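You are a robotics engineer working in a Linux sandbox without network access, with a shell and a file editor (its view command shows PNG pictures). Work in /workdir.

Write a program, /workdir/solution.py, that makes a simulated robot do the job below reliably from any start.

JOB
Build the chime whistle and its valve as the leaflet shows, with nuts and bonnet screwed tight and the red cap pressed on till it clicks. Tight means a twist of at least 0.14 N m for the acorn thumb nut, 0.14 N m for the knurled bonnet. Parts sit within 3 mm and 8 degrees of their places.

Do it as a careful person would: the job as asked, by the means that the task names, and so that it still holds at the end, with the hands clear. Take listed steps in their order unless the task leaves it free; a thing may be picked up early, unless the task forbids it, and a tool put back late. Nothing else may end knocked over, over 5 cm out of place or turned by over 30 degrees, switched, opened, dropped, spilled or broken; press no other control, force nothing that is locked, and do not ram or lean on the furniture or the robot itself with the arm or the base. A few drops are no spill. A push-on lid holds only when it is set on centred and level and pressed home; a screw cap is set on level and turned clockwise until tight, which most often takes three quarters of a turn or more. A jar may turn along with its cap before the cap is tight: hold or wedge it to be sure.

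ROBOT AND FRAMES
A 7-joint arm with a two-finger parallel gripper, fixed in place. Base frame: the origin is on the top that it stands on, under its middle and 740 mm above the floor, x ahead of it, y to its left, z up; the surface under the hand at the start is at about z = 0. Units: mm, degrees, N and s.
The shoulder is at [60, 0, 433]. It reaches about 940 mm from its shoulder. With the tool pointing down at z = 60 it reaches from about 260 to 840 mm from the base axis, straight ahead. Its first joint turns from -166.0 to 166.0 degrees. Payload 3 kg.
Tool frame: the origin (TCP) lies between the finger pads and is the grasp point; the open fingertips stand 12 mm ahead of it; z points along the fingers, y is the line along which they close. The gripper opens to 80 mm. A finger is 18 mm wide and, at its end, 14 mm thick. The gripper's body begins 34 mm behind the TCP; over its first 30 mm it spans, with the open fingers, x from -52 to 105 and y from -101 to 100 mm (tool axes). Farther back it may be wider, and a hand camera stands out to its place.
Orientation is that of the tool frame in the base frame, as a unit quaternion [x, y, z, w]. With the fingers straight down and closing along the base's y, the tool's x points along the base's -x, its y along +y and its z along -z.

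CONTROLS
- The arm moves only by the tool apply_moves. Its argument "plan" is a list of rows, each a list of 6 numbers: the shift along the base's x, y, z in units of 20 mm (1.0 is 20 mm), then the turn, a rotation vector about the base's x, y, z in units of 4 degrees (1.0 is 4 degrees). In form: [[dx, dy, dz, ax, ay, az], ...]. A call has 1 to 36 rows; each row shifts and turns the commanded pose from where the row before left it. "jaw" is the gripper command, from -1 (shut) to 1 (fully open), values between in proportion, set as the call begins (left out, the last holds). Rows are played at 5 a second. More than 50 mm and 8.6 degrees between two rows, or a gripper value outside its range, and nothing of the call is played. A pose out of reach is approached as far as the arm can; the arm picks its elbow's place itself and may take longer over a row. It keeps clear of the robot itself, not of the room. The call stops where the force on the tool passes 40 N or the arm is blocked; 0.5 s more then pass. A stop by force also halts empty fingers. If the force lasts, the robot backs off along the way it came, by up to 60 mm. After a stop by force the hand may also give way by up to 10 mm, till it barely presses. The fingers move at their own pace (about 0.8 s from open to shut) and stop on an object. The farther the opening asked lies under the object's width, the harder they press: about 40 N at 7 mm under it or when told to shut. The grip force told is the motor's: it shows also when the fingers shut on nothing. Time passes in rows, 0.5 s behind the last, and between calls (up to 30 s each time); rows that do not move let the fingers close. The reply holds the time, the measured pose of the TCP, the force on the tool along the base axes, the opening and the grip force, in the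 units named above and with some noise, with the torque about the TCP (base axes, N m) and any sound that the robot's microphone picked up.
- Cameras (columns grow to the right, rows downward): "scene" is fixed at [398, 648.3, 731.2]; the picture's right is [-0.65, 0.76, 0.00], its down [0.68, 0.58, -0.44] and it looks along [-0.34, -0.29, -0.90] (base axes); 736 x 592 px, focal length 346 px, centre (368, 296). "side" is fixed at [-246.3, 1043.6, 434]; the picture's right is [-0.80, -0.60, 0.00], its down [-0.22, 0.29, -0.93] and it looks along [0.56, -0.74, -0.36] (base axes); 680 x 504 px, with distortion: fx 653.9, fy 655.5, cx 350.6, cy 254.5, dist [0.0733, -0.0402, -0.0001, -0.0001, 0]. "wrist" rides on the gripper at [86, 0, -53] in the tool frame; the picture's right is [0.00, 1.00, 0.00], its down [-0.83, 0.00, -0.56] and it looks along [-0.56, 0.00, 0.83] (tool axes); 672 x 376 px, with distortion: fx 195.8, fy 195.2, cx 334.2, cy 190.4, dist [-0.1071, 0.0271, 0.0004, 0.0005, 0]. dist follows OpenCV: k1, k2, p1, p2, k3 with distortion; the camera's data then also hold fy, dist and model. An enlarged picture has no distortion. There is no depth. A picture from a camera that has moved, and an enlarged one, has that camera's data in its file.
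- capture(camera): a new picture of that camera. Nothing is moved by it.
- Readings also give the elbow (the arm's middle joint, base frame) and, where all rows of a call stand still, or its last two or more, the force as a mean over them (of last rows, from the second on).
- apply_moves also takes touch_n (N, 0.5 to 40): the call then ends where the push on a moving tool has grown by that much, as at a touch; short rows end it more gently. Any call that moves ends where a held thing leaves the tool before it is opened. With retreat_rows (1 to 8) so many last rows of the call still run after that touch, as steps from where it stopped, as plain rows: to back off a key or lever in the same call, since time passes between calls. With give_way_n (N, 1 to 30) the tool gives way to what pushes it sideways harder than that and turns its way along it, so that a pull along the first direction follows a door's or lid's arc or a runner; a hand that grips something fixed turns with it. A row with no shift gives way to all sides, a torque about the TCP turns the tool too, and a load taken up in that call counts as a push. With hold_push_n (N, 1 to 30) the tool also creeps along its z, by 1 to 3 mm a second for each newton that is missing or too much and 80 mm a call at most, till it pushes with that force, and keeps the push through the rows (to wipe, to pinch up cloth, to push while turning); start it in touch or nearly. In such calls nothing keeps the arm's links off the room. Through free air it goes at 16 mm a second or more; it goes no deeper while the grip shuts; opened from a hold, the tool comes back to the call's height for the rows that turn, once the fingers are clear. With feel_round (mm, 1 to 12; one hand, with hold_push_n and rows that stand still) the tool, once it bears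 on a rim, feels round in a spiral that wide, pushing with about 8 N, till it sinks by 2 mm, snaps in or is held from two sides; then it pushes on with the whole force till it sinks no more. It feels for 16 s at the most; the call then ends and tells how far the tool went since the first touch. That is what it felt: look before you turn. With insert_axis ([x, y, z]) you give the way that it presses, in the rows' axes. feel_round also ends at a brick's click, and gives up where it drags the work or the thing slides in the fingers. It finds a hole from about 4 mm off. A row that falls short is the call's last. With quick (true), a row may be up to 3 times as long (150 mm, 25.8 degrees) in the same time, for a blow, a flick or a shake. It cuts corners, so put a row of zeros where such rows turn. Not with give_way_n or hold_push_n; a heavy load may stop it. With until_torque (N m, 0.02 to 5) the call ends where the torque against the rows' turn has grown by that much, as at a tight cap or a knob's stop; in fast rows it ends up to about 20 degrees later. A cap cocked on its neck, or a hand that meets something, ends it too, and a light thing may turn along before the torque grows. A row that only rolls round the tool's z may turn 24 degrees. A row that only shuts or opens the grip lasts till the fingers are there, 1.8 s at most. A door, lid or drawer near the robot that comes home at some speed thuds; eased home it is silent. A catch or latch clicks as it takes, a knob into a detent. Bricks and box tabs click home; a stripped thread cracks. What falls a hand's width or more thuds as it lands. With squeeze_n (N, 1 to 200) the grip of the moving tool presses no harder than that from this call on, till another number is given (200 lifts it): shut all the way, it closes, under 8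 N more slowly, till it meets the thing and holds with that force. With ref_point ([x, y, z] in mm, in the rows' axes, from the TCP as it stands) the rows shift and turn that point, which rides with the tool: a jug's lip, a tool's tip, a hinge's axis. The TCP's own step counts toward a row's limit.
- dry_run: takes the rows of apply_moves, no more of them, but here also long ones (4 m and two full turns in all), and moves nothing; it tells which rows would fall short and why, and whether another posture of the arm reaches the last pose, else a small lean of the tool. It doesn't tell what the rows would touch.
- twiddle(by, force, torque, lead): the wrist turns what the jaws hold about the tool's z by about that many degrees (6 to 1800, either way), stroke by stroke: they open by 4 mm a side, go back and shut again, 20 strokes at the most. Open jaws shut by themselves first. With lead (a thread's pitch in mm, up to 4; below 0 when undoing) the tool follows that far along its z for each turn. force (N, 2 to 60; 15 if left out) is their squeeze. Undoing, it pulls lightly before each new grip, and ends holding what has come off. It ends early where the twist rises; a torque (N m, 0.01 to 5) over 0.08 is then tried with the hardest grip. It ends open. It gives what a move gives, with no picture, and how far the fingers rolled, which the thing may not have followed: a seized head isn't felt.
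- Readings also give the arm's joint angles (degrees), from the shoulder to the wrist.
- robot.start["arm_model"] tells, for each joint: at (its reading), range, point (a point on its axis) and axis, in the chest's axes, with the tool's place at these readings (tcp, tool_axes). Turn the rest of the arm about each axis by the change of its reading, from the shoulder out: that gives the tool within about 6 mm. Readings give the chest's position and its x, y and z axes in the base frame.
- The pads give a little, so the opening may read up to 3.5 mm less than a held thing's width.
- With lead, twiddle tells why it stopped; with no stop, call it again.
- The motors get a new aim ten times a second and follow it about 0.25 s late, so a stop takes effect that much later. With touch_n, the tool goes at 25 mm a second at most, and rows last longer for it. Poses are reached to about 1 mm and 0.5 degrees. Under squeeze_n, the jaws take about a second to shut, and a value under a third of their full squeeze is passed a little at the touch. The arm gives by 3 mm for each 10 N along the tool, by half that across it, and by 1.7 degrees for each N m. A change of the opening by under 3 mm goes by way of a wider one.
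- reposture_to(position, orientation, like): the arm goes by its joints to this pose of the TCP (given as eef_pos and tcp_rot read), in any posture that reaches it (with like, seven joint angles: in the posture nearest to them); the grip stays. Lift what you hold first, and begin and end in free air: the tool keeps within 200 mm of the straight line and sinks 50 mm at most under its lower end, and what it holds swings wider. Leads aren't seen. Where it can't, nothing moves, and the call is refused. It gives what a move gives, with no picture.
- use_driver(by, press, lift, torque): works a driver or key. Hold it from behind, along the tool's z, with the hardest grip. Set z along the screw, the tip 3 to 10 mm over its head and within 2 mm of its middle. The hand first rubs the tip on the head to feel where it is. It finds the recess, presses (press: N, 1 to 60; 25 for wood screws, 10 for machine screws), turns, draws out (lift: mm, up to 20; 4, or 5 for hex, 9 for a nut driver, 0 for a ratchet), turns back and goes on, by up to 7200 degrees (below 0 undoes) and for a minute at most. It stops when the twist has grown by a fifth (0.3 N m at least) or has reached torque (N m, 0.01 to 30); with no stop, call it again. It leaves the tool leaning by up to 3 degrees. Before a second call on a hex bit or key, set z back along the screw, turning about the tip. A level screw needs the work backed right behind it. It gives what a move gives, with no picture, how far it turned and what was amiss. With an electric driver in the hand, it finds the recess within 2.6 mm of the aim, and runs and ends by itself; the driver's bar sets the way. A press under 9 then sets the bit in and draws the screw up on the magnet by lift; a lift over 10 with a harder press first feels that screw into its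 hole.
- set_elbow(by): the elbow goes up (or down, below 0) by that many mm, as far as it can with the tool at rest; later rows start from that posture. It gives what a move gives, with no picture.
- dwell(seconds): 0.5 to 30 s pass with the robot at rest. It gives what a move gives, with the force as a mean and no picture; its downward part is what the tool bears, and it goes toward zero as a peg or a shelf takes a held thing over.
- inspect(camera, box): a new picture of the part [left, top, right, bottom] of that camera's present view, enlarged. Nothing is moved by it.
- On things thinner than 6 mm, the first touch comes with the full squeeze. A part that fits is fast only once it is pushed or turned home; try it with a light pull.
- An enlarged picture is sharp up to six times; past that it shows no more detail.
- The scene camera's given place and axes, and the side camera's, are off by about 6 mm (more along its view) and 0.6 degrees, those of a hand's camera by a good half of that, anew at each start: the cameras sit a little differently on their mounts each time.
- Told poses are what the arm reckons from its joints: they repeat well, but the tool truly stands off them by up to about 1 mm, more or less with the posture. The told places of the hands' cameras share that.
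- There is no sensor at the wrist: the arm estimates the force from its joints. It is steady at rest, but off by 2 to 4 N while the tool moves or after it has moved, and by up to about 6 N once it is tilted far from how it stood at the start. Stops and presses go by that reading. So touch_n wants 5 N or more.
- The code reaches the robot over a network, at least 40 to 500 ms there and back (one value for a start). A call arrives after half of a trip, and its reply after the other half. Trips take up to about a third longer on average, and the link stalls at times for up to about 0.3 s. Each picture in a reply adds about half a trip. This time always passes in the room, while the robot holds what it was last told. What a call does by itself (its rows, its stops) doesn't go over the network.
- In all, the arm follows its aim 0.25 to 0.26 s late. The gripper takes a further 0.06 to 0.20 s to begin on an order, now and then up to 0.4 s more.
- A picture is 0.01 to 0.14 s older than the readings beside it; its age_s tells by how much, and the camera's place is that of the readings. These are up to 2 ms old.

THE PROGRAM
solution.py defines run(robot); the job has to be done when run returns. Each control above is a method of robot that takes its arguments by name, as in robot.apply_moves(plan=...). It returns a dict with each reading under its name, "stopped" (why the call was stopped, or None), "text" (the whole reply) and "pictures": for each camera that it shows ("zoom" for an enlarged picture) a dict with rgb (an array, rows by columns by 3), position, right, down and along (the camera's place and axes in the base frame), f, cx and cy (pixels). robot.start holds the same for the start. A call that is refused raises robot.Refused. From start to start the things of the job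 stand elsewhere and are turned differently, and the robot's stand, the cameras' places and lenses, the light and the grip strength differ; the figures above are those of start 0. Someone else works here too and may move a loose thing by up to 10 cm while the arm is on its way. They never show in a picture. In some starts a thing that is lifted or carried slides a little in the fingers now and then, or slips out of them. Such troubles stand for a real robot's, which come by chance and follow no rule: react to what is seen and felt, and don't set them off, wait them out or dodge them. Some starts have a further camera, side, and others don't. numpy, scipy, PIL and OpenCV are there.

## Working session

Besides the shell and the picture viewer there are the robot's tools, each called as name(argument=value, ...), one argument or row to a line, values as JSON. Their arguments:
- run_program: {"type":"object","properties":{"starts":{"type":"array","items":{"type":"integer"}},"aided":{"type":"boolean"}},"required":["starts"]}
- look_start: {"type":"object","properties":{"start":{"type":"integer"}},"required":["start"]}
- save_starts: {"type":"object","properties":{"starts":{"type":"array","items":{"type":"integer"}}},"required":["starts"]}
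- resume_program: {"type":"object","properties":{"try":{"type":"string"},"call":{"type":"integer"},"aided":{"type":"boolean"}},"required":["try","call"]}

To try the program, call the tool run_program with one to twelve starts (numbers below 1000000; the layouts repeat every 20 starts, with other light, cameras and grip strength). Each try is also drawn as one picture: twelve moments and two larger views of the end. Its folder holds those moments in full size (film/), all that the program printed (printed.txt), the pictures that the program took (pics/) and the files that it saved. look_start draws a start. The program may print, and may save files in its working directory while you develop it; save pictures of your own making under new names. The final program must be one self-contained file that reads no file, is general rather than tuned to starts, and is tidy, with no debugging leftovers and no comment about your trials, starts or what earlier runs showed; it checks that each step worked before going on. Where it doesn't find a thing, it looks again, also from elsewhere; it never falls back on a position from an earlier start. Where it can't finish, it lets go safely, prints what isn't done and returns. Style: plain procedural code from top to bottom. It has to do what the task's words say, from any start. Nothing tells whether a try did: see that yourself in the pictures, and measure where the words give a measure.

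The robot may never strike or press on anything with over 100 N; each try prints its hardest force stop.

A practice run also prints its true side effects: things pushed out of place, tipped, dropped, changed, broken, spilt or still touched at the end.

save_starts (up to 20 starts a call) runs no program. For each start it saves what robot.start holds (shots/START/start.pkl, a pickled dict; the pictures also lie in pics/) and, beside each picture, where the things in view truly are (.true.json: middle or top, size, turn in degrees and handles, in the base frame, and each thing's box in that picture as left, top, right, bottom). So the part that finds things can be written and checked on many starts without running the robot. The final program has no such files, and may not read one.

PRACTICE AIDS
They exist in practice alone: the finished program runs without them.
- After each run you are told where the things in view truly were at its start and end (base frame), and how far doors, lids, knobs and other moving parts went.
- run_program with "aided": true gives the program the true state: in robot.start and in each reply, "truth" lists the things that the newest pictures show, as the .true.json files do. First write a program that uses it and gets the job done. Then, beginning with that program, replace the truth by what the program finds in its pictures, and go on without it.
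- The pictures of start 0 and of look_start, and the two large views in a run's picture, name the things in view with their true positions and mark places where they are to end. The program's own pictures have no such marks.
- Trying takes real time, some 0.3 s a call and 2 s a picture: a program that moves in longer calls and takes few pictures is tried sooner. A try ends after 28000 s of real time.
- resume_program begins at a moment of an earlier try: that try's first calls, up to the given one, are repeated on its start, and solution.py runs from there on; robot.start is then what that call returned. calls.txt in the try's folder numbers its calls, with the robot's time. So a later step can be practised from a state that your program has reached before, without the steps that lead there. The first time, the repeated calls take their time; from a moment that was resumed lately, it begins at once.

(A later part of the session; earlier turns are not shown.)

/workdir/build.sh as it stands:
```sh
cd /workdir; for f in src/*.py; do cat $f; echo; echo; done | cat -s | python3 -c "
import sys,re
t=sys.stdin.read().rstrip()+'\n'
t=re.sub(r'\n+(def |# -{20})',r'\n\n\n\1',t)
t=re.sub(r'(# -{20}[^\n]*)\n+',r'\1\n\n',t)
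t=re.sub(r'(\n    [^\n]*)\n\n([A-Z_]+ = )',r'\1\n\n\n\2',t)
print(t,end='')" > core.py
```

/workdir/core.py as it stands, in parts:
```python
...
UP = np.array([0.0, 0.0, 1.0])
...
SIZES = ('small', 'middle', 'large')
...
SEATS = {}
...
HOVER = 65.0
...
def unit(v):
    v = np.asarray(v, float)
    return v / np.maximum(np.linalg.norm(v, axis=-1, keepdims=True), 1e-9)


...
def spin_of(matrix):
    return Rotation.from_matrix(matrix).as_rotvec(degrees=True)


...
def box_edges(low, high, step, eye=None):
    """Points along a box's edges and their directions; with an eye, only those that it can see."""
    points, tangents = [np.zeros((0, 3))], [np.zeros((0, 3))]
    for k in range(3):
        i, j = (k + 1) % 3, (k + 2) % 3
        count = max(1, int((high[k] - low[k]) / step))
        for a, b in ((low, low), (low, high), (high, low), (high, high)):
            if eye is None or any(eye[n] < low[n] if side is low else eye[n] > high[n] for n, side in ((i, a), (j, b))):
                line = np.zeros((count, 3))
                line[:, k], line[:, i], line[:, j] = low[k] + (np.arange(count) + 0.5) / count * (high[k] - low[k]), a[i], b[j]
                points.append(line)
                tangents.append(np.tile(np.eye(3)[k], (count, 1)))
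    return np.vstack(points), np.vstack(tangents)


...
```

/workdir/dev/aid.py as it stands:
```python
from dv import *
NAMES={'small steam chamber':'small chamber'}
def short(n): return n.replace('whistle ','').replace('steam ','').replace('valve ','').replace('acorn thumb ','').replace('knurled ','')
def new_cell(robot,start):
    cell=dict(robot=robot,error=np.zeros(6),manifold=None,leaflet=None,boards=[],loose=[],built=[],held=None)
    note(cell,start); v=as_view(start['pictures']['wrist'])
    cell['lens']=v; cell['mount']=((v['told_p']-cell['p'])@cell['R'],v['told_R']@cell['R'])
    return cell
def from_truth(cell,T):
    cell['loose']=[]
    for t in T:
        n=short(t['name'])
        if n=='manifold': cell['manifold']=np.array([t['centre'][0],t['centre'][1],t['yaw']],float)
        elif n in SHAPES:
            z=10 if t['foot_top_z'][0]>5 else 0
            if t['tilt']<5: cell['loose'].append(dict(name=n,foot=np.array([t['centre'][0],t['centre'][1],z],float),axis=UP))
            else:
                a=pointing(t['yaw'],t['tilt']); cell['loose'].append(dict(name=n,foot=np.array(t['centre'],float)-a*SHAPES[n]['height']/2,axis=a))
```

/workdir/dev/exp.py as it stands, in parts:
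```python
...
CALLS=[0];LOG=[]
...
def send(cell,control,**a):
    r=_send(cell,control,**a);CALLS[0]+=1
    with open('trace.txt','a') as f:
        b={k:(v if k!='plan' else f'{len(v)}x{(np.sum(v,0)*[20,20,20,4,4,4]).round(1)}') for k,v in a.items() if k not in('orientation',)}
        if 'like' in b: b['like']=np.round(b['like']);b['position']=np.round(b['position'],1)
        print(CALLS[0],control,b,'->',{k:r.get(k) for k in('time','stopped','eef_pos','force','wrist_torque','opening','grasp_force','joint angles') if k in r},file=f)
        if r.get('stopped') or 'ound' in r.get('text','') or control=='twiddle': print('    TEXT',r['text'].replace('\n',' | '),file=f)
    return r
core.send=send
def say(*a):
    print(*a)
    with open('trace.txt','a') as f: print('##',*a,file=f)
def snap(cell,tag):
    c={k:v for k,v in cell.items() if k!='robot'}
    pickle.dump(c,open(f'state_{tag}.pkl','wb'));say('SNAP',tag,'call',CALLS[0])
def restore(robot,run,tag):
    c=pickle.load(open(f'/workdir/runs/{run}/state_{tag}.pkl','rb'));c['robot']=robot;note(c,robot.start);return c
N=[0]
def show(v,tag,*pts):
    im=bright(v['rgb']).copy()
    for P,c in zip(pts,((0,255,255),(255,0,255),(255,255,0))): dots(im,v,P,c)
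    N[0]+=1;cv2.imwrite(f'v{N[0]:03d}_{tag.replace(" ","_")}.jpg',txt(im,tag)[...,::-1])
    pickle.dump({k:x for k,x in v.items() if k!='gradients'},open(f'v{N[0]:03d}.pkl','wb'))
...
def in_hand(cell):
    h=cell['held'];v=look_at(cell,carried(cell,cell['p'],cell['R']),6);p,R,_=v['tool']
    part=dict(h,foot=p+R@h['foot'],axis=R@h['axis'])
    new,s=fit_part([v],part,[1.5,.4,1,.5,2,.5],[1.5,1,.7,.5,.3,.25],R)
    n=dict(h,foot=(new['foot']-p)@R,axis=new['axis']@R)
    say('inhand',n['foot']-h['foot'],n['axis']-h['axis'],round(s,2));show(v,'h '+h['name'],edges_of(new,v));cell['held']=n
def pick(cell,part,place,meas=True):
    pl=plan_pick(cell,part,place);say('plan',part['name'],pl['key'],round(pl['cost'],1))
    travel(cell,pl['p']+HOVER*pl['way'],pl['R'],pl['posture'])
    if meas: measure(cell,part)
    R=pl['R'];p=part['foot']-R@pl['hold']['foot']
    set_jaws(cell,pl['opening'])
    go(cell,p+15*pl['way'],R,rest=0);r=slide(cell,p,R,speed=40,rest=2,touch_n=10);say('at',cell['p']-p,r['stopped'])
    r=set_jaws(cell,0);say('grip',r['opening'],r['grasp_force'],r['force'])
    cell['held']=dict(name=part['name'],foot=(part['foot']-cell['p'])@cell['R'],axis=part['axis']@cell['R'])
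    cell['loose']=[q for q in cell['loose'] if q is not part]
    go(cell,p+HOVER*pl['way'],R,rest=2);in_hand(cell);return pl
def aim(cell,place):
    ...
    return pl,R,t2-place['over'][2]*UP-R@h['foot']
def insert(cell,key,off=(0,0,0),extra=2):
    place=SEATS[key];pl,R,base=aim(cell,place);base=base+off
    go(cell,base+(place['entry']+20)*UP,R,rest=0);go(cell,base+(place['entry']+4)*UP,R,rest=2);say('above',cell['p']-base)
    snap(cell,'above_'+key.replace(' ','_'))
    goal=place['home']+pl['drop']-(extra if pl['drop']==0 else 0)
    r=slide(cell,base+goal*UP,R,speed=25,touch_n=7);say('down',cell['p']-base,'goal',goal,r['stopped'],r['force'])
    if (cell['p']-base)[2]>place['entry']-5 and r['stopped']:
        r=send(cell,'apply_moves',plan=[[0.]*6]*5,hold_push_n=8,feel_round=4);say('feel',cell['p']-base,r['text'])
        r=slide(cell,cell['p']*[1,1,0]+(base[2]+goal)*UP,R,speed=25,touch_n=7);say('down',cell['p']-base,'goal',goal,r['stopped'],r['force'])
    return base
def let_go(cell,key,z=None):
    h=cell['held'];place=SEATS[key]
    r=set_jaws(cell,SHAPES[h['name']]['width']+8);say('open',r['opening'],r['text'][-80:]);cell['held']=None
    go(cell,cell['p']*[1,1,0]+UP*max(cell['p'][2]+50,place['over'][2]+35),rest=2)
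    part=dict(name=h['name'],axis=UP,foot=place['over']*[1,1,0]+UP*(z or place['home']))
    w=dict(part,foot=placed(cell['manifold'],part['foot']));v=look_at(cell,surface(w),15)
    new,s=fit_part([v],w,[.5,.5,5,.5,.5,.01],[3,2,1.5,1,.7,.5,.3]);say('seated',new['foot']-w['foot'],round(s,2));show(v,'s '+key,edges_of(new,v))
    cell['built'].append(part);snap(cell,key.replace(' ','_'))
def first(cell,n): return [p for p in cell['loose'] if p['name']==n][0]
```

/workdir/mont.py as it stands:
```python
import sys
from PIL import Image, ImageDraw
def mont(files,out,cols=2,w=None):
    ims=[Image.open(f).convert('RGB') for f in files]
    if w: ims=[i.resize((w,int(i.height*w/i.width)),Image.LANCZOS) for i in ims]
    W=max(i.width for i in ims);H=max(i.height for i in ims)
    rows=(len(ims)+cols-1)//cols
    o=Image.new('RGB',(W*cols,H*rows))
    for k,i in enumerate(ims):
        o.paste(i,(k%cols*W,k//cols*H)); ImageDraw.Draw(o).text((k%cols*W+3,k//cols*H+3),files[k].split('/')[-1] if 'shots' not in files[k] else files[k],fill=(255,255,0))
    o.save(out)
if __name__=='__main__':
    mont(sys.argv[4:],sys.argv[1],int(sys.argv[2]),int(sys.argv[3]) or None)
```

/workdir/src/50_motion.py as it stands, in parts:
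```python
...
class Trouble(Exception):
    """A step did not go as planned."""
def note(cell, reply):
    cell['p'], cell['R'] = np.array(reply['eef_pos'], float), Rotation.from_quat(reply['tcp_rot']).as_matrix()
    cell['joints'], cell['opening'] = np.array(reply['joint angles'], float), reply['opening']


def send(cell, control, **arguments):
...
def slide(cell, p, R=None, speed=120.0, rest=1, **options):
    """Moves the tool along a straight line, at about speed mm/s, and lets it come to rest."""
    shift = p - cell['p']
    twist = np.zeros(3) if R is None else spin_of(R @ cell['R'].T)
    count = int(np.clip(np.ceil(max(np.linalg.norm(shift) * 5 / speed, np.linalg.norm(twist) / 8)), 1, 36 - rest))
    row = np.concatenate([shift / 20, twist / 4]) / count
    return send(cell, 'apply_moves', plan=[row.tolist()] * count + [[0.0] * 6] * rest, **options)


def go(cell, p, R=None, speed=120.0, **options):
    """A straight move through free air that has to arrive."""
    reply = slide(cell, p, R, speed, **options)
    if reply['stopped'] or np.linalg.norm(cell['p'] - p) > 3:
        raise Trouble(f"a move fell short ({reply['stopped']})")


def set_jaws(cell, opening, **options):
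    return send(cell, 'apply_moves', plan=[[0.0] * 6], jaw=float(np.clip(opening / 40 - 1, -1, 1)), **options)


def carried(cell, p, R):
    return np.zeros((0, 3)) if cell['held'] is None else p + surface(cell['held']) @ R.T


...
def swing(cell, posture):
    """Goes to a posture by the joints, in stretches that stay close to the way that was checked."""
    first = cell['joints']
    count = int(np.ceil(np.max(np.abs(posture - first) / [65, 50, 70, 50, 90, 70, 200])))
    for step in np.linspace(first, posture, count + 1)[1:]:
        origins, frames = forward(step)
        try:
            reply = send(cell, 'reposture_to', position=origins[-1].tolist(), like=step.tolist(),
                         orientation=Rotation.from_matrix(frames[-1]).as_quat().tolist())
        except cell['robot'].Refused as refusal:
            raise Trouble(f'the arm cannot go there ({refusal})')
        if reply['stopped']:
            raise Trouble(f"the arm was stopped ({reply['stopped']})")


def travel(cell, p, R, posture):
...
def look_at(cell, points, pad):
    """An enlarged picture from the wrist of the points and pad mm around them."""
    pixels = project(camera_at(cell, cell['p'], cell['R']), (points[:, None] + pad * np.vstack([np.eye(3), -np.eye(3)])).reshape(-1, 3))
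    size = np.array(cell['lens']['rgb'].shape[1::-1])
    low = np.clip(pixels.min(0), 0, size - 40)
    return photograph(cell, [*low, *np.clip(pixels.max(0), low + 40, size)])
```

```bash
cd /workdir/runs/006_start12; cut -c1-330 trace.txt | sed -n '1,62p'; echo ...; tail -12 trace.txt | cut -c1-500; python3 ../../mont.py /tmp/a.png 3 450 v00*.jpg v01[0-2]*.jpg v02[2-4]*.jpg
```

```text
1 reposture_to {'position': array([409.1,  32.6, 215. ]), 'like': array([  5.,  -5.,  -0., 165.,   0.,  20.,   0.])} -> {'time': 2.2, 'stopped': None, 'eef_pos': [408.7, 32.4, 214.5], 'force': [0.6, 0.0, 0.4], 'wrist_torque': [-0.12, 0.13, -0.04], 'opening': 79.9, 'grasp_force': 0.2, 'joint angles': [3.1, -5.0, 2.3, 165.3, 0.2, 
2 apply_moves {'plan': '3x[ 0.4  0.2  0.5  0.1  0.1 -0.1]'} -> {'time': 3.8, 'stopped': None, 'eef_pos': [409.7, 32.5, 215.8], 'force': [1.6, 0.2, 0.1], 'wrist_torque': [-0.16, 0.26, -0.04], 'opening': 79.9, 'grasp_force': 0.0, 'joint angles': [3.2, -5.1, 2.3, 165.1, 0.5, 19.9, -0.4]}
3 inspect {'camera': 'wrist', 'box': [250, 40, 435, 234]} -> {'stopped': None}
4 reposture_to {'position': array([420. ,  48.5, 215. ]), 'like': array([  5.,  -3.,   3., 163.,   0.,  20.,  82.])} -> {'time': 7.6, 'stopped': None, 'eef_pos': [420.0, 48.5, 215.1], 'force': [0.6, 1.0, 0.1], 'wrist_torque': [-0.19, 0.12, 0.01], 'opening': 79.9, 'grasp_force': 0.1, 'joint angles': [-1.8, -3.4, 9.8, 162.8, 0.8, 
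5 apply_moves {'plan': '3x[ 0.  -0.  -0.1  0.3 -0.1  0.1]'} -> {'time': 9.2, 'stopped': None, 'eef_pos': [419.9, 48.4, 215.1], 'force': [0.5, 1.2, 0.7], 'wrist_torque': [-0.21, 0.12, -0.02], 'opening': 79.9, 'grasp_force': 0.2, 'joint angles': [-1.5, -3.4, 9.5, 163.1, 2.6, 20.1, 80.3]}
6 inspect {'camera': 'wrist', 'box': [241, 27, 401, 246]} -> {'stopped': None}
7 reposture_to {'position': array([422.8,  19. , 215. ]), 'like': array([  6.,  -3.,  -3., 163.,  -0.,  20., -82.])} -> {'time': 14.8, 'stopped': None, 'eef_pos': [422.2, 19.1, 214.6], 'force': [1.6, 0.9, 0.4], 'wrist_torque': [-0.18, 0.33, -0.07], 'opening': 79.9, 'grasp_force': 0.0, 'joint angles': [5.2, -3.3, -2.3, 163.0, -0.
8 apply_moves {'plan': '3x[ 0.6 -0.1  0.4  0.   0.   0. ]'} -> {'time': 16.4, 'stopped': None, 'eef_pos': [423.2, 19.5, 215.7], 'force': [1.2, 0.3, 0.5], 'wrist_torque': [-0.13, 0.23, -0.12], 'opening': 79.9, 'grasp_force': 0.0, 'joint angles': [5.2, -3.4, -2.2, 162.8, -0.5, 20.5, -81.8]}
9 inspect {'camera': 'wrist', 'box': [233, 45, 421, 223]} -> {'stopped': None}
## calib [423.36  33.7  136.92   0.     0.75  -2.46  -0.83  -0.12   0.15   0.13] 0.7335037614495477 [0.05 0.07 0.36 0.01 0.69 0.34 0.19 0.08 0.21 0.3 ]
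## SNAP cal call 9
## plan small chamber (np.int64(0), 16.5, 3) 2.4
10 reposture_to {'position': array([661.3, 117.1, 201.8]), 'like': array([ 13.,  30.,  -2., 113.,   0.,  37., -69.])} -> {'time': 22.6, 'stopped': None, 'eef_pos': [661.8, 117.7, 201.8], 'force': [-0.2, 1.4, 0.7], 'wrist_torque': [-0.2, 0.02, -0.07], 'opening': 79.9, 'grasp_force': 0.0, 'joint angles': [12.6, 29.8, -1.4, 113.2, 
11 reposture_to {'position': array([779., 256., 132.]), 'like': array([ 20.,  63.,  -1.,  64.,   1.,  53., -56.])} -> {'time': 25.4, 'stopped': None, 'eef_pos': [779.0, 256.0, 132.3], 'force': [0.8, 0.7, 0.5], 'wrist_torque': [-0.07, 0.15, -0.11], 'opening': 79.9, 'grasp_force': 0.1, 'joint angles': [19.9, 62.6, -0.4, 64.6, 0.1,
12 apply_moves {'plan': '4x[  0.    0.  -47.8   0.2   0.3  -0.2]'} -> {'time': 27.1, 'stopped': None, 'eef_pos': [778.4, 255.7, 83.9], 'force': [1.1, 1.3, 1.2], 'wrist_torque': [-0.27, 0.27, -0.03], 'opening': 79.9, 'grasp_force': 0.0, 'joint angles': [19.6, 69.1, 0.0, 59.8, 0.2, 51.2, -55.2]}
13 inspect {'camera': 'wrist', 'box': [302, 167, 363, 223]} -> {'stopped': None}
## measure small chamber [ 0.14 -0.45 -0.04] 0.82
14 apply_moves {'plan': '1x[0. 0. 0. 0. 0. 0.]', 'jaw': 0.050000000000000044} -> {'time': 29.5, 'stopped': None, 'eef_pos': [778.4, 255.8, 83.9], 'force': [1.4, 1.3, 1.1], 'wrist_torque': [-0.27, 0.3, -0.04], 'opening': 42.2, 'grasp_force': 0.1, 'joint angles': [19.6, 69.1, 0.0, 59.8, 0.2, 51.2, -55.2]}
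15 apply_moves {'plan': '3x[  0.7  -0.3 -49.4  -0.   -0.2   0.3]'} -> {'time': 31.1, 'stopped': None, 'eef_pos': [779.8, 255.9, 35.4], 'force': [1.3, 0.4, 1.6], 'wrist_torque': [-0.15, 0.23, -0.02], 'opening': 42.2, 'grasp_force': 0.1, 'joint angles': [19.5, 77.6, 0.2, 51.4, -0.2, 51.2, -55.6]}
16 apply_moves {'plan': '4x[ -0.7  -0.4 -15.9   0.   -0.3  -0.2]', 'touch_n': 10} -> {'time': 33.1, 'stopped': None, 'eef_pos': [778.8, 255.4, 19.1], 'force': [0.6, -0.3, 0.0], 'wrist_torque': [0.01, 0.26, 0.01], 'opening': 42.2, 'grasp_force': 0.1, 'joint angles': [19.4, 79.8, 0.2, 49.9, -0.1, 50.0, -55.1]}
## at [-0.34 -0.15 -0.36] None
17 apply_moves {'plan': '1x[0. 0. 0. 0. 0. 0.]', 'jaw': -1.0} -> {'time': 35.1, 'stopped': None, 'eef_pos': [778.8, 255.4, 19.1], 'force': [0.4, -0.2, -0.3], 'wrist_torque': [0.02, 0.24, 0.01], 'opening': 25.2, 'grasp_force': 26.9, 'joint angles': [19.4, 79.8, 0.2, 49.9, -0.1, 50.0, -55.1]}
## grip 25.2 26.9 [0.4, -0.2, -0.3]
18 apply_moves {'plan': '5x[ 0.3  0.1 65.4 -0.2  0.3  0.3]'} -> {'time': 37.1, 'stopped': None, 'eef_pos': [779.1, 255.5, 83.9], 'force': [0.6, 1.2, -0.3], 'wrist_torque': [-0.19, 0.13, -0.07], 'opening': 25.2, 'grasp_force': 26.3, 'joint angles': [19.3, 69.2, 0.5, 59.6, -0.5, 51.2, -55.3]}
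19 inspect {'camera': 'wrist', 'box': [294, 230, 371, 306]} -> {'stopped': None}
## inhand [-1.74  0.17 -0.02] [0.01 0.   0.  ] 0.8
## placing 135.0 34
20 apply_moves {'plan': '2x[ 0.   0.  55.3  0.   0.   0. ]'} -> {'time': 39.3, 'stopped': None, 'eef_pos': [779.0, 255.5, 139.3], 'force': [1.5, 1.0, -0.5], 'wrist_torque': [-0.25, 0.2, -0.15], 'opening': 25.2, 'grasp_force': 26.7, 'joint angles': [19.1, 62.0, 0.7, 64.6, -0.7, 53.5, -55.2]}
21 reposture_to {'position': array([688. ,  87.8, 145.6]), 'like': array([  9.,  39.,  -1., 107.,  -0.,  34., -76.])} -> {'time': 41.7, 'stopped': None, 'eef_pos': [688.5, 87.7, 145.8], 'force': [1.1, 0.6, 0.1], 'wrist_torque': [-0.1, 0.28, -0.02], 'opening': 25.2, 'grasp_force': 27.4, 'joint angles': [9.5, 39.3, -1.5, 106.8, 0.
22 reposture_to {'position': array([490.5, -30.9, 154.1]), 'like': array([ -2.,  16.,  -2., 149.,   0.,  14., -96.])} -> {'time': 44.0, 'stopped': None, 'eef_pos': [489.9, -30.7, 154.3], 'force': [0.4, 0.2, -0.1], 'wrist_torque': [0.01, 0.18, -0.11], 'opening': 25.2, 'grasp_force': 26.8, 'joint angles': [-4.5, 16.4, 0.3, 149.4, 
23 apply_moves {'plan': '3x[ 0.6 -0.2 -0.2 -0.2 -0.1  0.1]'} -> {'time': 45.6, 'stopped': None, 'eef_pos': [491.5, -30.7, 153.5], 'force': [0.4, 0.3, 0.1], 'wrist_torque': [-0.03, 0.14, -0.03], 'opening': 25.2, 'grasp_force': 27.1, 'joint angles': [-3.7, 16.6, -0.5, 149.2, -2.3, 13.9, -93.7]}
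24 inspect {'camera': 'wrist', 'box': [294, 232, 371, 307]} -> {'stopped': None}
## inhand [-0.21  0.03  0.17] [ 0. -0.  0.] 0.85
25 inspect {'camera': 'wrist', 'box': [282, 100, 462, 325]} -> {'stopped': None}
26 inspect {'camera': 'wrist', 'box': [309, 196, 361, 237]} -> {'stopped': None}
## aim [ 0.26  0.47 -0.19] 0.7 [0.1  0.22 0.07 0.28]
27 apply_moves {'plan': '1x[-0.7  0.2 -1.4 -0.1  0.1  0.1]'} -> {'time': 49.0, 'stopped': None, 'eef_pos': [490.6, -31.3, 152.4], 'force': [0.0, 0.4, -0.2], 'wrist_torque': [-0.07, 0.11, -0.13], 'opening': 25.2, 'grasp_force': 27.2, 'joint angles': [-3.9, 16.7, -0.4, 149.3, -2.4, 13.6, -94.3]}
28 apply_moves {'plan': '3x[  0.2   0.8 -16.3  -0.1   0.1  -0.4]'} -> {'time': 50.6, 'stopped': None, 'eef_pos': [490.7, -29.6, 136.3], 'force': [0.7, 0.5, -0.1], 'wrist_torque': [-0.08, 0.1, -0.07], 'opening': 25.2, 'grasp_force': 27.7, 'joint angles': [-3.1, 19.8, -1.0, 148.3, -2.9, 12.0, -93.0]}
## above [ -0.1    0.91 117.18]
## SNAP above_small_chamber call 28
29 apply_moves {'plan': '12x[  0.1  -0.9 -51.4   0.3  -0.3   0.1]', 'touch_n': 7} -> {'time': 52.2, 'stopped': "stopped in row 3: the force on the tool changed by as much as was asked; the commanded pose now lies on the row's line, as far along as the tool got", 'eef_pos': [490.8, -29.3, 129.3], 'force': [0.3, 0.9, 0.1], 'wrist_
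    TEXT time: 52.2 | eef_pos: [490.8, -29.3, 129.3] | tcp_rot: [0.718, -0.696, 0.005, 0.007] | force: [0.3, 0.9, 0.1] | wrist_torque: [-0.06, 0.13, -0.1] | opening: 25.2 | grasp_force: 27.3 | joint angles: [-3.1, 21.1, -0.9, 148.0, -3.0, 11.0, -92.8] | elbow: [250.2, -12.2, 698.0] | joints allow a turn about the tool's z of: [2
## down [ -0.     1.21 110.18] goal 65.8 stopped in row 3: the force on the tool changed by as much as was asked; the commanded pose now lies on the row's line, as far along as the tool got [0.3, 0.9, 0.1]
30 apply_moves {'plan': '5x[0. 0. 0. 0. 0. 0.]', 'hold_push_n': 8, 'feel_round': 4} -> {'time': 60.0, 'stopped': 'stopped in row 5: the force on the tool passed its limit at 40 N (the readings are from after the stop); the commanded pose is now the measured one', 'eef_pos': [490.5, -29.5, 79.0], 'force': [-0.2, 2.3, 1.2], 'wrist
    TEXT time: 60.0 | eef_pos: [490.5, -29.5, 79.0] | tcp_rot: [0.718, -0.696, 0.005, 0.007] | force: [-0.2, 2.3, 1.2] | mean force: [0.73, 4.14, 1.38] | wrist_torque: [0.09, 0.16, 0.0] | opening: 25.2 | grasp_force: 26.6 | joint angles: [-3.0, 30.7, -1.2, 144.9, -3.7, 4.5, -92.1] | elbow: [291.8, -13.8, 663.0] | joints allow a 
## feel [-0.3   1.01 59.88] time: 60.0
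eef_pos: [490.5, -29.5, 79.0]
tcp_rot: [0.718, -0.696, 0.005, 0.007]
force: [-0.2, 2.3, 1.2]
mean force: [0.73, 4.14, 1.38]
wrist_torque: [0.09, 0.16, 0.0]
opening: 25.2
grasp_force: 26.6
joint angles: [-3.0, 30.7, -1.2, 144.9, -3.7, 4.5, -92.1]
elbow: [291.8, -13.8, 663.0]
joints allow a turn about the tool's z of: [270.0, -160.0]
chest position: [0.1, -0.1, 433.0]
chest axes: [[1.0, 0.0, 0.0], [0.0, 1.0, 0.0], [0.0, 0.0, 1.0]]
stops so far: 1, the hardest at 40 N
stopped in row 5: the force on the tool passed its limit at 40 N (the readings are from after the stop); the commanded pose is now the measured one
31 apply_moves {'plan': '3x[ 0.   0.   5.9  0.3 -0.3  0.1]', 'touch_n': 7} -> {'time': 61.5, 'stopped': None, 'eef_pos': [490.7, -29.5, 84.7], 'force': [0.9, 1.1, -1.3], 'wrist_torque': [-0.15, 0.13, -0.09], 'opening': 25.2, 'grasp_force': 26.7, 'joint angles': [-3.6, 29.7, -0.8, 145.5, -3.7, 4.5, -92.3]}
## down [-0.1   1.01 65.58] goal 65.8 None [0.9, 1.1, -1.3]
...
82 reposture_to {'position': array([615., 187., 132.]), 'like': array([  19.,   35.,   -1.,  118.,    1.,   27., -162.])} -> {'time': 151.5, 'stopped': None, 'eef_pos': [614.9, 187.2, 132.1], 'force': [1.2, 1.6, 0.6], 'wrist_torque': [-0.25, 0.12, -0.03], 'opening': 46.2, 'grasp_force': 0.0, 'joint angles': [19.6, 35.2, -0.8, 117.7, 0.6, 27.0, -161.6]}
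83 apply_moves {'plan': '3x[  0.1  -0.2 -12.1   0.2   0.1   0. ]'} -> {'time': 153.0, 'stopped': None, 'eef_pos': [615.1, 186.5, 119.8], 'force': [-0.1, 2.2, 0.1], 'wrist_torque': [-0.4, 0.02, 0.17], 'opening': 46.2, 'grasp_force': 0.0, 'joint angles': [18.7, 36.9, -0.1, 117.3, 0.9, 25.8, -162.2]}
84 inspect {'camera': 'wrist', 'box': [310, 153, 356, 226]} -> {'stopped': None}
## measure small spindle [-0.1  -0.72 -0.12] 0.83
85 apply_moves {'plan': '1x[0. 0. 0. 0. 0. 0.]', 'jaw': -0.275} -> {'time': 155.2, 'stopped': None, 'eef_pos': [615.1, 186.5, 119.8], 'force': [0.1, 2.1, 0.1], 'wrist_torque': [-0.4, 0.05, 0.17], 'opening': 29.2, 'grasp_force': 0.0, 'joint angles': [18.7, 36.9, -0.2, 117.3, 0.9, 25.8, -162.2]}
86 apply_moves {'plan': '3x[ -0.2  -0.2 -49.9  -0.3   0.    0. ]'} -> {'time': 156.8, 'stopped': None, 'eef_pos': [615.3, 186.0, 69.8], 'force': [0.9, -0.9, -1.1], 'wrist_torque': [0.12, 0.13, 0.04], 'opening': 29.2, 'grasp_force': 0.0, 'joint angles': [18.6, 44.0, 0.0, 114.2, -0.1, 22.0, -161.3]}
87 apply_moves {'plan': '4x[ -0.4   0.3 -14.9   0.1  -0.1   0. ]', 'touch_n': 10} -> {'time': 158.7, 'stopped': None, 'eef_pos': [614.3, 186.5, 55.3], 'force': [0.9, 0.6, 1.0], 'wrist_torque': [-0.07, 0.12, 0.03], 'opening': 29.2, 'grasp_force': 0.1, 'joint angles': [18.5, 46.1, 0.1, 113.3, -0.4, 20.8, -161.1]}
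## at [-0.6   0.22  0.42] None
88 apply_moves {'plan': '1x[0. 0. 0. 0. 0. 0.]', 'jaw': -1.0} -> {'time': 160.3, 'stopped': None, 'eef_pos': [614.3, 186.5, 55.4], 'force': [1.0, 0.9, 0.9], 'wrist_torque': [-0.11, 0.15, 0.04], 'opening': 11.9, 'grasp_force': 26.9, 'joint angles': [18.5, 46.1, 0.1, 113.3, -0.4, 20.8, -161.1]}
## grip 11.9 26.9 [1.0, 0.9, 0.9]
89 apply_moves {'plan': '5x[ 0.6 -0.2 64.5  0.1 -0.1  0. ]'} -> {'time': 162.6, 'stopped': 'stopped in row 5: the held thing left the tool; the commanded pose is now the measured one', 'eef_pos': [615.1, 186.9, 119.2], 'force': [-0.4, 0.5, -0.4], 'wrist_torque': [-0.08, 0.03, -0.02], 'opening': 0.0, 'grasp_force': 20.0, 'joint angles': [19.2, 37.0, -0.5, 117.2, 0.7, 25.8, -161.9]}
    TEXT time: 162.6 | eef_pos: [615.1, 186.9, 119.2] | tcp_rot: [1.0, 0.0, 0.001, 0.0] | force: [-0.4, 0.5, -0.4] | mean force: [-0.12, 0.27, 0.13] | wrist_torque: [-0.08, 0.03, -0.02] | opening: 0.0 | grasp_force: 20.0 | joint angles: [19.2, 37.0, -0.5, 117.2, 0.7, 25.8, -161.9] | elbow: [302.1, 82.9, 635.9] | joints allow a turn about the tool's z of: [320.0, -80.0] | chest position: [0.1, -0.1, 433.0] | chest axes: [[1.0, 0.0, 0.0], [0.0, 1.0, 0.0], [0.0, 0.0, 1.0]] | stops so far: 1, the ha
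```

View /tmp/a.png

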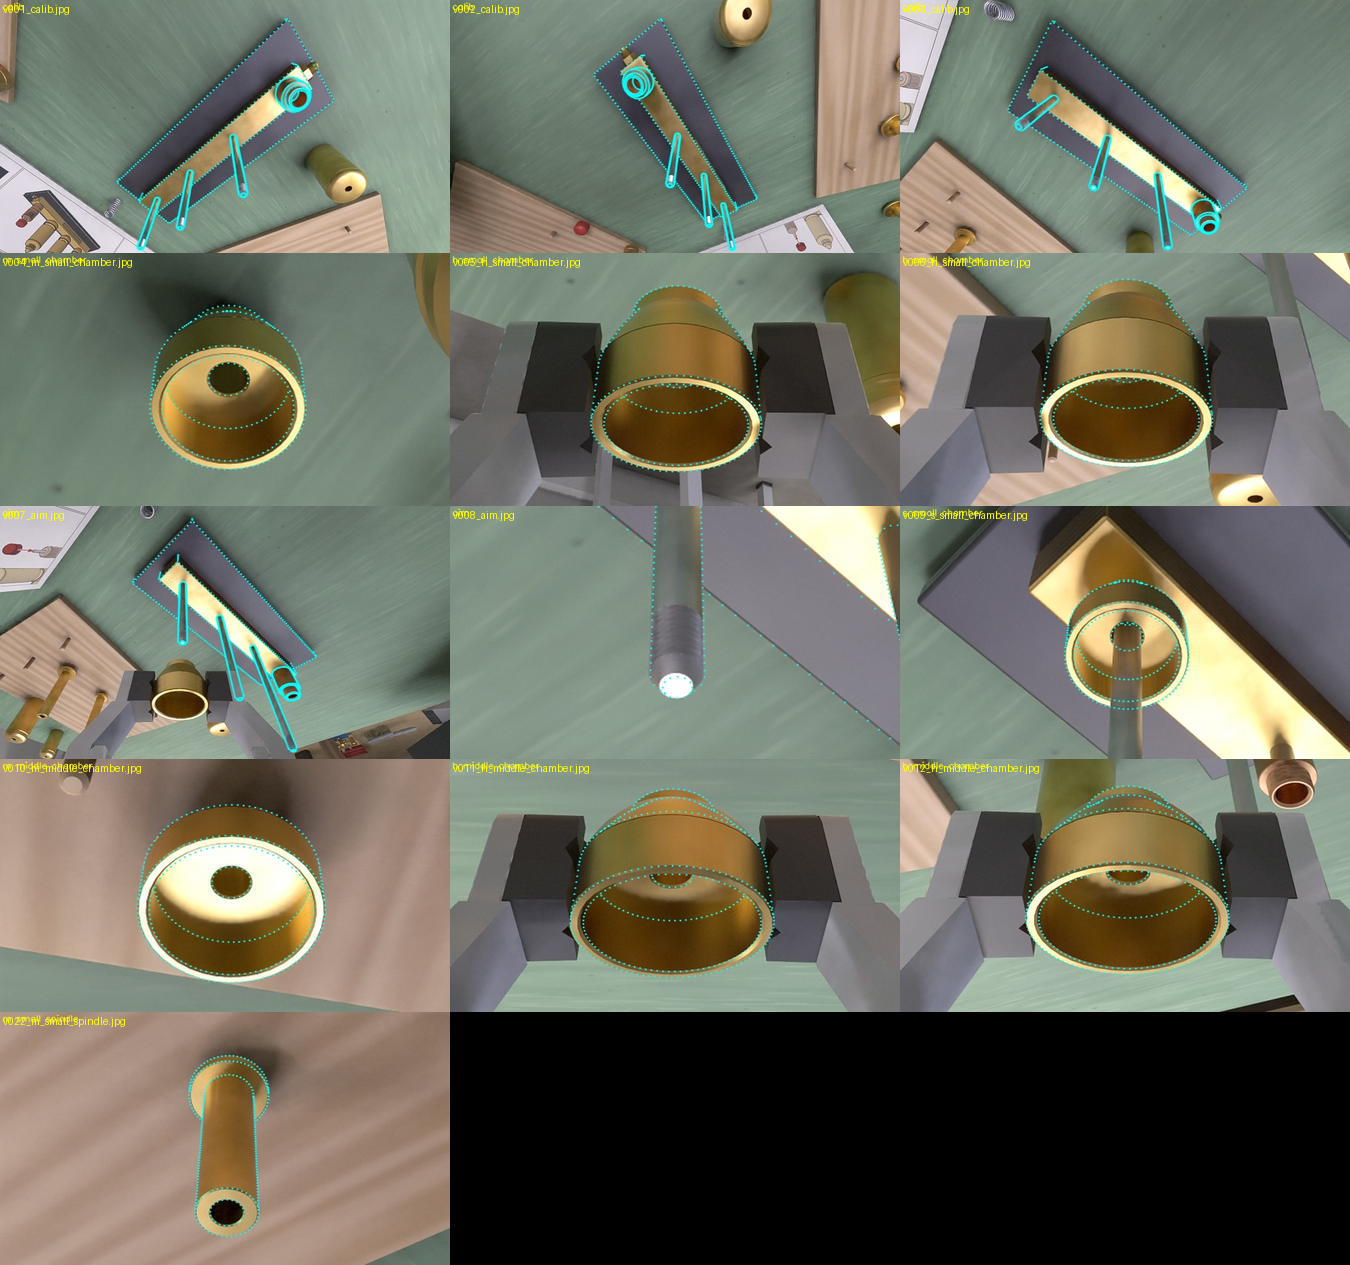

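```bash
cd /workdir; python3 - <<'E'
s=open('src/50_motion.py').read()
s=s.replace("""    cell['joints'], cell['opening'] = np.array(reply['joint angles'], float), reply['opening']
""","""    cell['joints'], cell['opening'] = np.array(reply['joint angles'], float), reply['opening']
    cell['aim'] = cell['p'], cell['R']
""")
s=s.replace('''    shift = p - cell['p']
    twist = np.zeros(3) if R is None else spin_of(R @ cell['R'].T)
''','''    start, start_R = cell['aim']
    R = start_R if R is None else R
    shift, twist = p - start, spin_of(R @ start_R.T)
''')
s=s.replace('''    return send(cell, 'apply_moves', plan=[row.tolist()] * count + [[0.0] * 6] * rest, **options)
''','''    reply = send(cell, 'apply_moves', plan=[row.tolist()] * count + [[0.0] * 6] * rest, **options)
    if not reply['stopped'] and np.linalg.norm(cell['p'] - p) < 5:
        cell['aim'] = p, R
    elif "row's line" in (reply['stopped'] or ''):
        cell['aim'] = start + unit(shift) * np.dot(cell['p'] - start, unit(shift)), R
    return reply
''')
s=s.replace("""    return send(cell, 'apply_moves', plan=[[0.0] * 6], jaw=float(np.clip(opening / 40 - 1, -1, 1)), **options)
""","""    return slide(cell, *cell['aim'], rest=0, jaw=float(np.clip(opening / 40 - 1, -1, 1)), **options)
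""")
s=s.replace("""            raise Trouble(f"the arm was stopped ({reply['stopped']})")
""","""            raise Trouble(f"the arm was stopped ({reply['stopped']})")
        cell['aim'] = origins[-1], frames[-1]
""")
open('src/50_motion.py','w').write(s)
s=open('dev/exp.py').read()
s=s.replace("r['text'].replace('\\n',' | ')","r['text'].split('chest axes')[-1][52:].replace('\\n',' | ')")
a=s.index("    r=slide(cell,base+goal*UP,R,speed=25,touch_n=7);say('down'");b=s.index("    return base")
s=s[:a]+"""    for k in range(3):
        r=slide(cell,base+goal*UP,R,speed=25,touch_n=tn);say('down',cell['p']-base,'goal',goal,bool(r['stopped']),r['force'])
        if not r['stopped'] or (cell['p']-base)[2]<goal+extra+1.5: break
"""+s[b:]
s=s.replace("off=(0,0,0),extra=2)","off=(0,0,0),extra=3,tn=12)").replace("say('open',r['opening'],r['text'][-80:])","say('open',r['opening'])")
s=s.replace("    go(cell,p+HOVER*pl['way'],R,rest=2);in_hand(cell);return pl","""    try: go(cell,p+HOVER*pl['way'],R,rest=2)
    except Trouble as e:
        say('TROUBLE',e);cell['held']=None;cell['loose'].append(part);return pick(cell,part,place)
    in_hand(cell);return pl""")
s=s.replace("def restore(robot,run,tag):\n","def restore(robot,run,tag,n=0):\n    CALLS[0]=n\n")
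open('dev/exp.py','w').write(s)
E
sh build.sh; cat > solution.py <<'E'
import sys; sys.path.insert(0,'/workdir/dev')
from exp import *
def run(robot):
    cell=restore(robot,'006_start12','large_chamber',80)
    for key in [f'{z} {k}' for k in('spindle','bell') for z in SIZES]:
        pick(cell,first(cell,key),SEATS[key]);insert(cell,key);let_go(cell,key)
    pick(cell,first(cell,'nut'),SEATS['small nut']);insert(cell,'small nut',extra=6,tn=8);snap(cell,'nut_on')
    v=look_at(cell,carried(cell,cell['p'],cell['R']),20);show(v,'nut on')
E
```

```text
(no output)
```

resume_program(
  try="006_start12",
  call=80,
)

```text
start 12: the program crashed; ended at 347 s after 113 calls; force stops 1, the hardest at 40 N; side effects: cw base is still touched; picture: runs/007_start12/film.png
truly, at the start (base frame, mm): whistle manifold middle [424.0, 34.0, 70.0], turned 137.0 degrees; small steam chamber middle [779.0, 256.0, 11.0], turned 126.0 degrees; small whistle spindle middle [615.0, 187.0, 39.0], turned -26.0 degrees; small whistle bell middle [740.0, 341.0, 23.0], turned -130.0 degrees; middle steam chamber middle [617.0, 309.0, 21.0], turned 55.0 degrees; middle whistle spindle middle [653.0, 128.0, 45.0], turned -43.0 degrees; middle whistle bell middle [732.0, 217.0, 39.0], turned 148.0 degrees; large steam chamber middle [846.0, 147.0, 11.0], turned 128.0 degrees; large whistle spindle middle [769.0, 20.0, 42.0], turned 59.0 degrees; large whistle bell middle [431.0, 167.0, 36.0], turned -99.0 degrees; valve spring middle [523.0, -93.0, 15.0], turned 117.0 degrees; valve plunger middle [322.0, -313.0, 32.0], turned -44.0 degrees; acorn thumb nut middle [143.0, -285.0, 23.0], turned -137.0 degrees; acorn thumb nut middle [331.0, -392.0, 13.0],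 turned -30.0 degrees; acorn thumb nut middle [195.0, -376.0, 13.0], turned 1.0 degrees; knurled bonnet middle [374.0, -184.0, 27.0], turned 13.0 degrees
truly, at the end (base frame, mm): whistle manifold middle [424.0, 34.0, 70.0], turned 137.0 degrees; small steam chamber middle [491.0, -29.0, 43.0], turned 144.0 degrees; small whistle spindle middle [491.0, -29.0, 73.0], turned -37.0 degrees; small whistle bell middle [782.0, 313.0, 13.0], turned -127.0 degrees; middle steam chamber middle [450.0, 9.0, 43.0], turned 31.0 degrees; middle whistle spindle middle [450.0, 9.0, 79.0], turned -11.0 degrees; middle whistle bell middle [732.0, 217.0, 39.0], turned 148.0 degrees; large steam chamber middle [405.0, 52.0, 43.0], turned 115.0 degrees; large whistle spindle middle [405.0, 51.0, 86.0], turned 69.0 degrees; large whistle bell middle [431.0, 167.0, 36.0], turned -99.0 degrees; valve spring middle [523.0, -93.0, 15.0], turned 117.0 degrees; valve plunger middle [322.0, -313.0, 32.0], turned -44.0 degrees; acorn thumb nut middle [143.0, -285.0, 23.0], turned -137.0 degrees; acorn thumb nut middle [331.0, -392.0, 13.0], turned -30.0 degrees; acorn thumb nut middle [195.0, -376.0, 13.0], turned 1.0 degrees; knurled bonnet middle [374.0, -184.0, 27.0], turned 13.0 degrees
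tool; the commanded pose is now the measured one)
plan middle spindle (np.int64(0), 58, 0) 0.9
measure middle spindle [-0.06 -2.01 -0.21] 0.74
at [-0.33  0.38 -0.09] None
grip 12.6 26.7 [1.2, 1.7, 0.8]
inhand [ 0.31 -0.58  0.37] [-0.03  0.    0.  ] 0.78
placing 315.0 0
inhand [-0.11 -0.02  0.27] [-0.01 -0.    0.  ] 0.81
aim [0.06 0.16 0.  ] 0.66 [0.05 0.07 0.04 0.15]
above [ -0.08  -0.28 130.3 ]
SNAP above_middle_spindle call 139
down [-0.08 -2.08 42.8 ] goal 40.8 True [-0.4, -0.9, 1.5]
open 21.4
seated [ 0.27 -0.2  -0.2 ] 0.79
SNAP middle_spindle call 143
plan large spindle (np.int64(0), 72, 0) 0.6
measure large spindle [ 0.03 -0.6  -0.32] 0.75
at [-0.03  0.    0.42] None
grip 12.2 27.3 [0.8, 0.2, -0.2]
TROUBLE a move fell short (stopped in row 5: the held thing left the tool; the commanded pose is now the measured one)
plan large spindle (np.int64(0), 72, 0) 0.8
measure large spindle [ 2.87  0.23 -0.24] 0.77
at [-0.2   0.37 -0.24] None
grip 12.2 27.5 [0.4, 0.2, -0.8]
inhand [-0.24 -0.32  0.12] [-0.03 -0.    0.  ] 0.73
placing 315.0 0
inhand [-0.2   0.04  0.49] [-0.01 -0.    0.  ] 0.79
aim [ 0.31 -0.25  0.11] 0.64 [0.04 0.09 0.05 0.22]
above [ -0.22  -0.08 144.2 ]
SNAP above_large_spindle call 170
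down [-0.52 -2.08 64.2 ] goal 40.8 True [-0.9, -3.8, 0.6]
down [-0.12 -2.08 42.4 ] goal 40.8 True [-0.1, 0.6, 0.7]
open 20.7
seated [ 0.26 -0.19 -0.14] 0.78
SNAP large_spindle call 175
plan small bell (np.int64(0), 30, 0) 0.8
measure small bell [-0.38 -1.23 -0.15] 0.82
at [0.28 0.13 0.05] None
grip 25.5 26.9 [-0.6, -0.2, 0.1]
inhand [ 0.29 -0.01  0.2 ] [-0.01 -0.    0.  ] 0.24
placing 315.0 0
inhand [0.09 0.   0.4 ] [-0.01  0.    0.  ] 0.27
aim [0.48 0.4  0.28] 0.66 [0.06 0.04 0.05 0.12]
Traceback (most recent call last):
  File "solution.py", line 6, in run
    pick(cell,first(cell,key),SEATS[key]);insert(cell,key);let_go(cell,key)
                                          ~~~~~~^^^^^^^^^^
  File "/workdir/dev/exp.py", line 80, in insert
    go(cell,base+(place['entry']+20)*UP,R,rest=0);go(cell,base+(place['entry']+4)*UP,R,rest=2);say('above',cell['p']-base)
    ~~^^^^^^^^^^^^^^^^^^^^^^^^^^^^^^^^^^^^^^^^^^^
  File "/workdir/core.py", line 643, in go
    raise Trouble(f"a move fell short ({reply['stopped']})")
core.Trouble: a move fell short (None)
```

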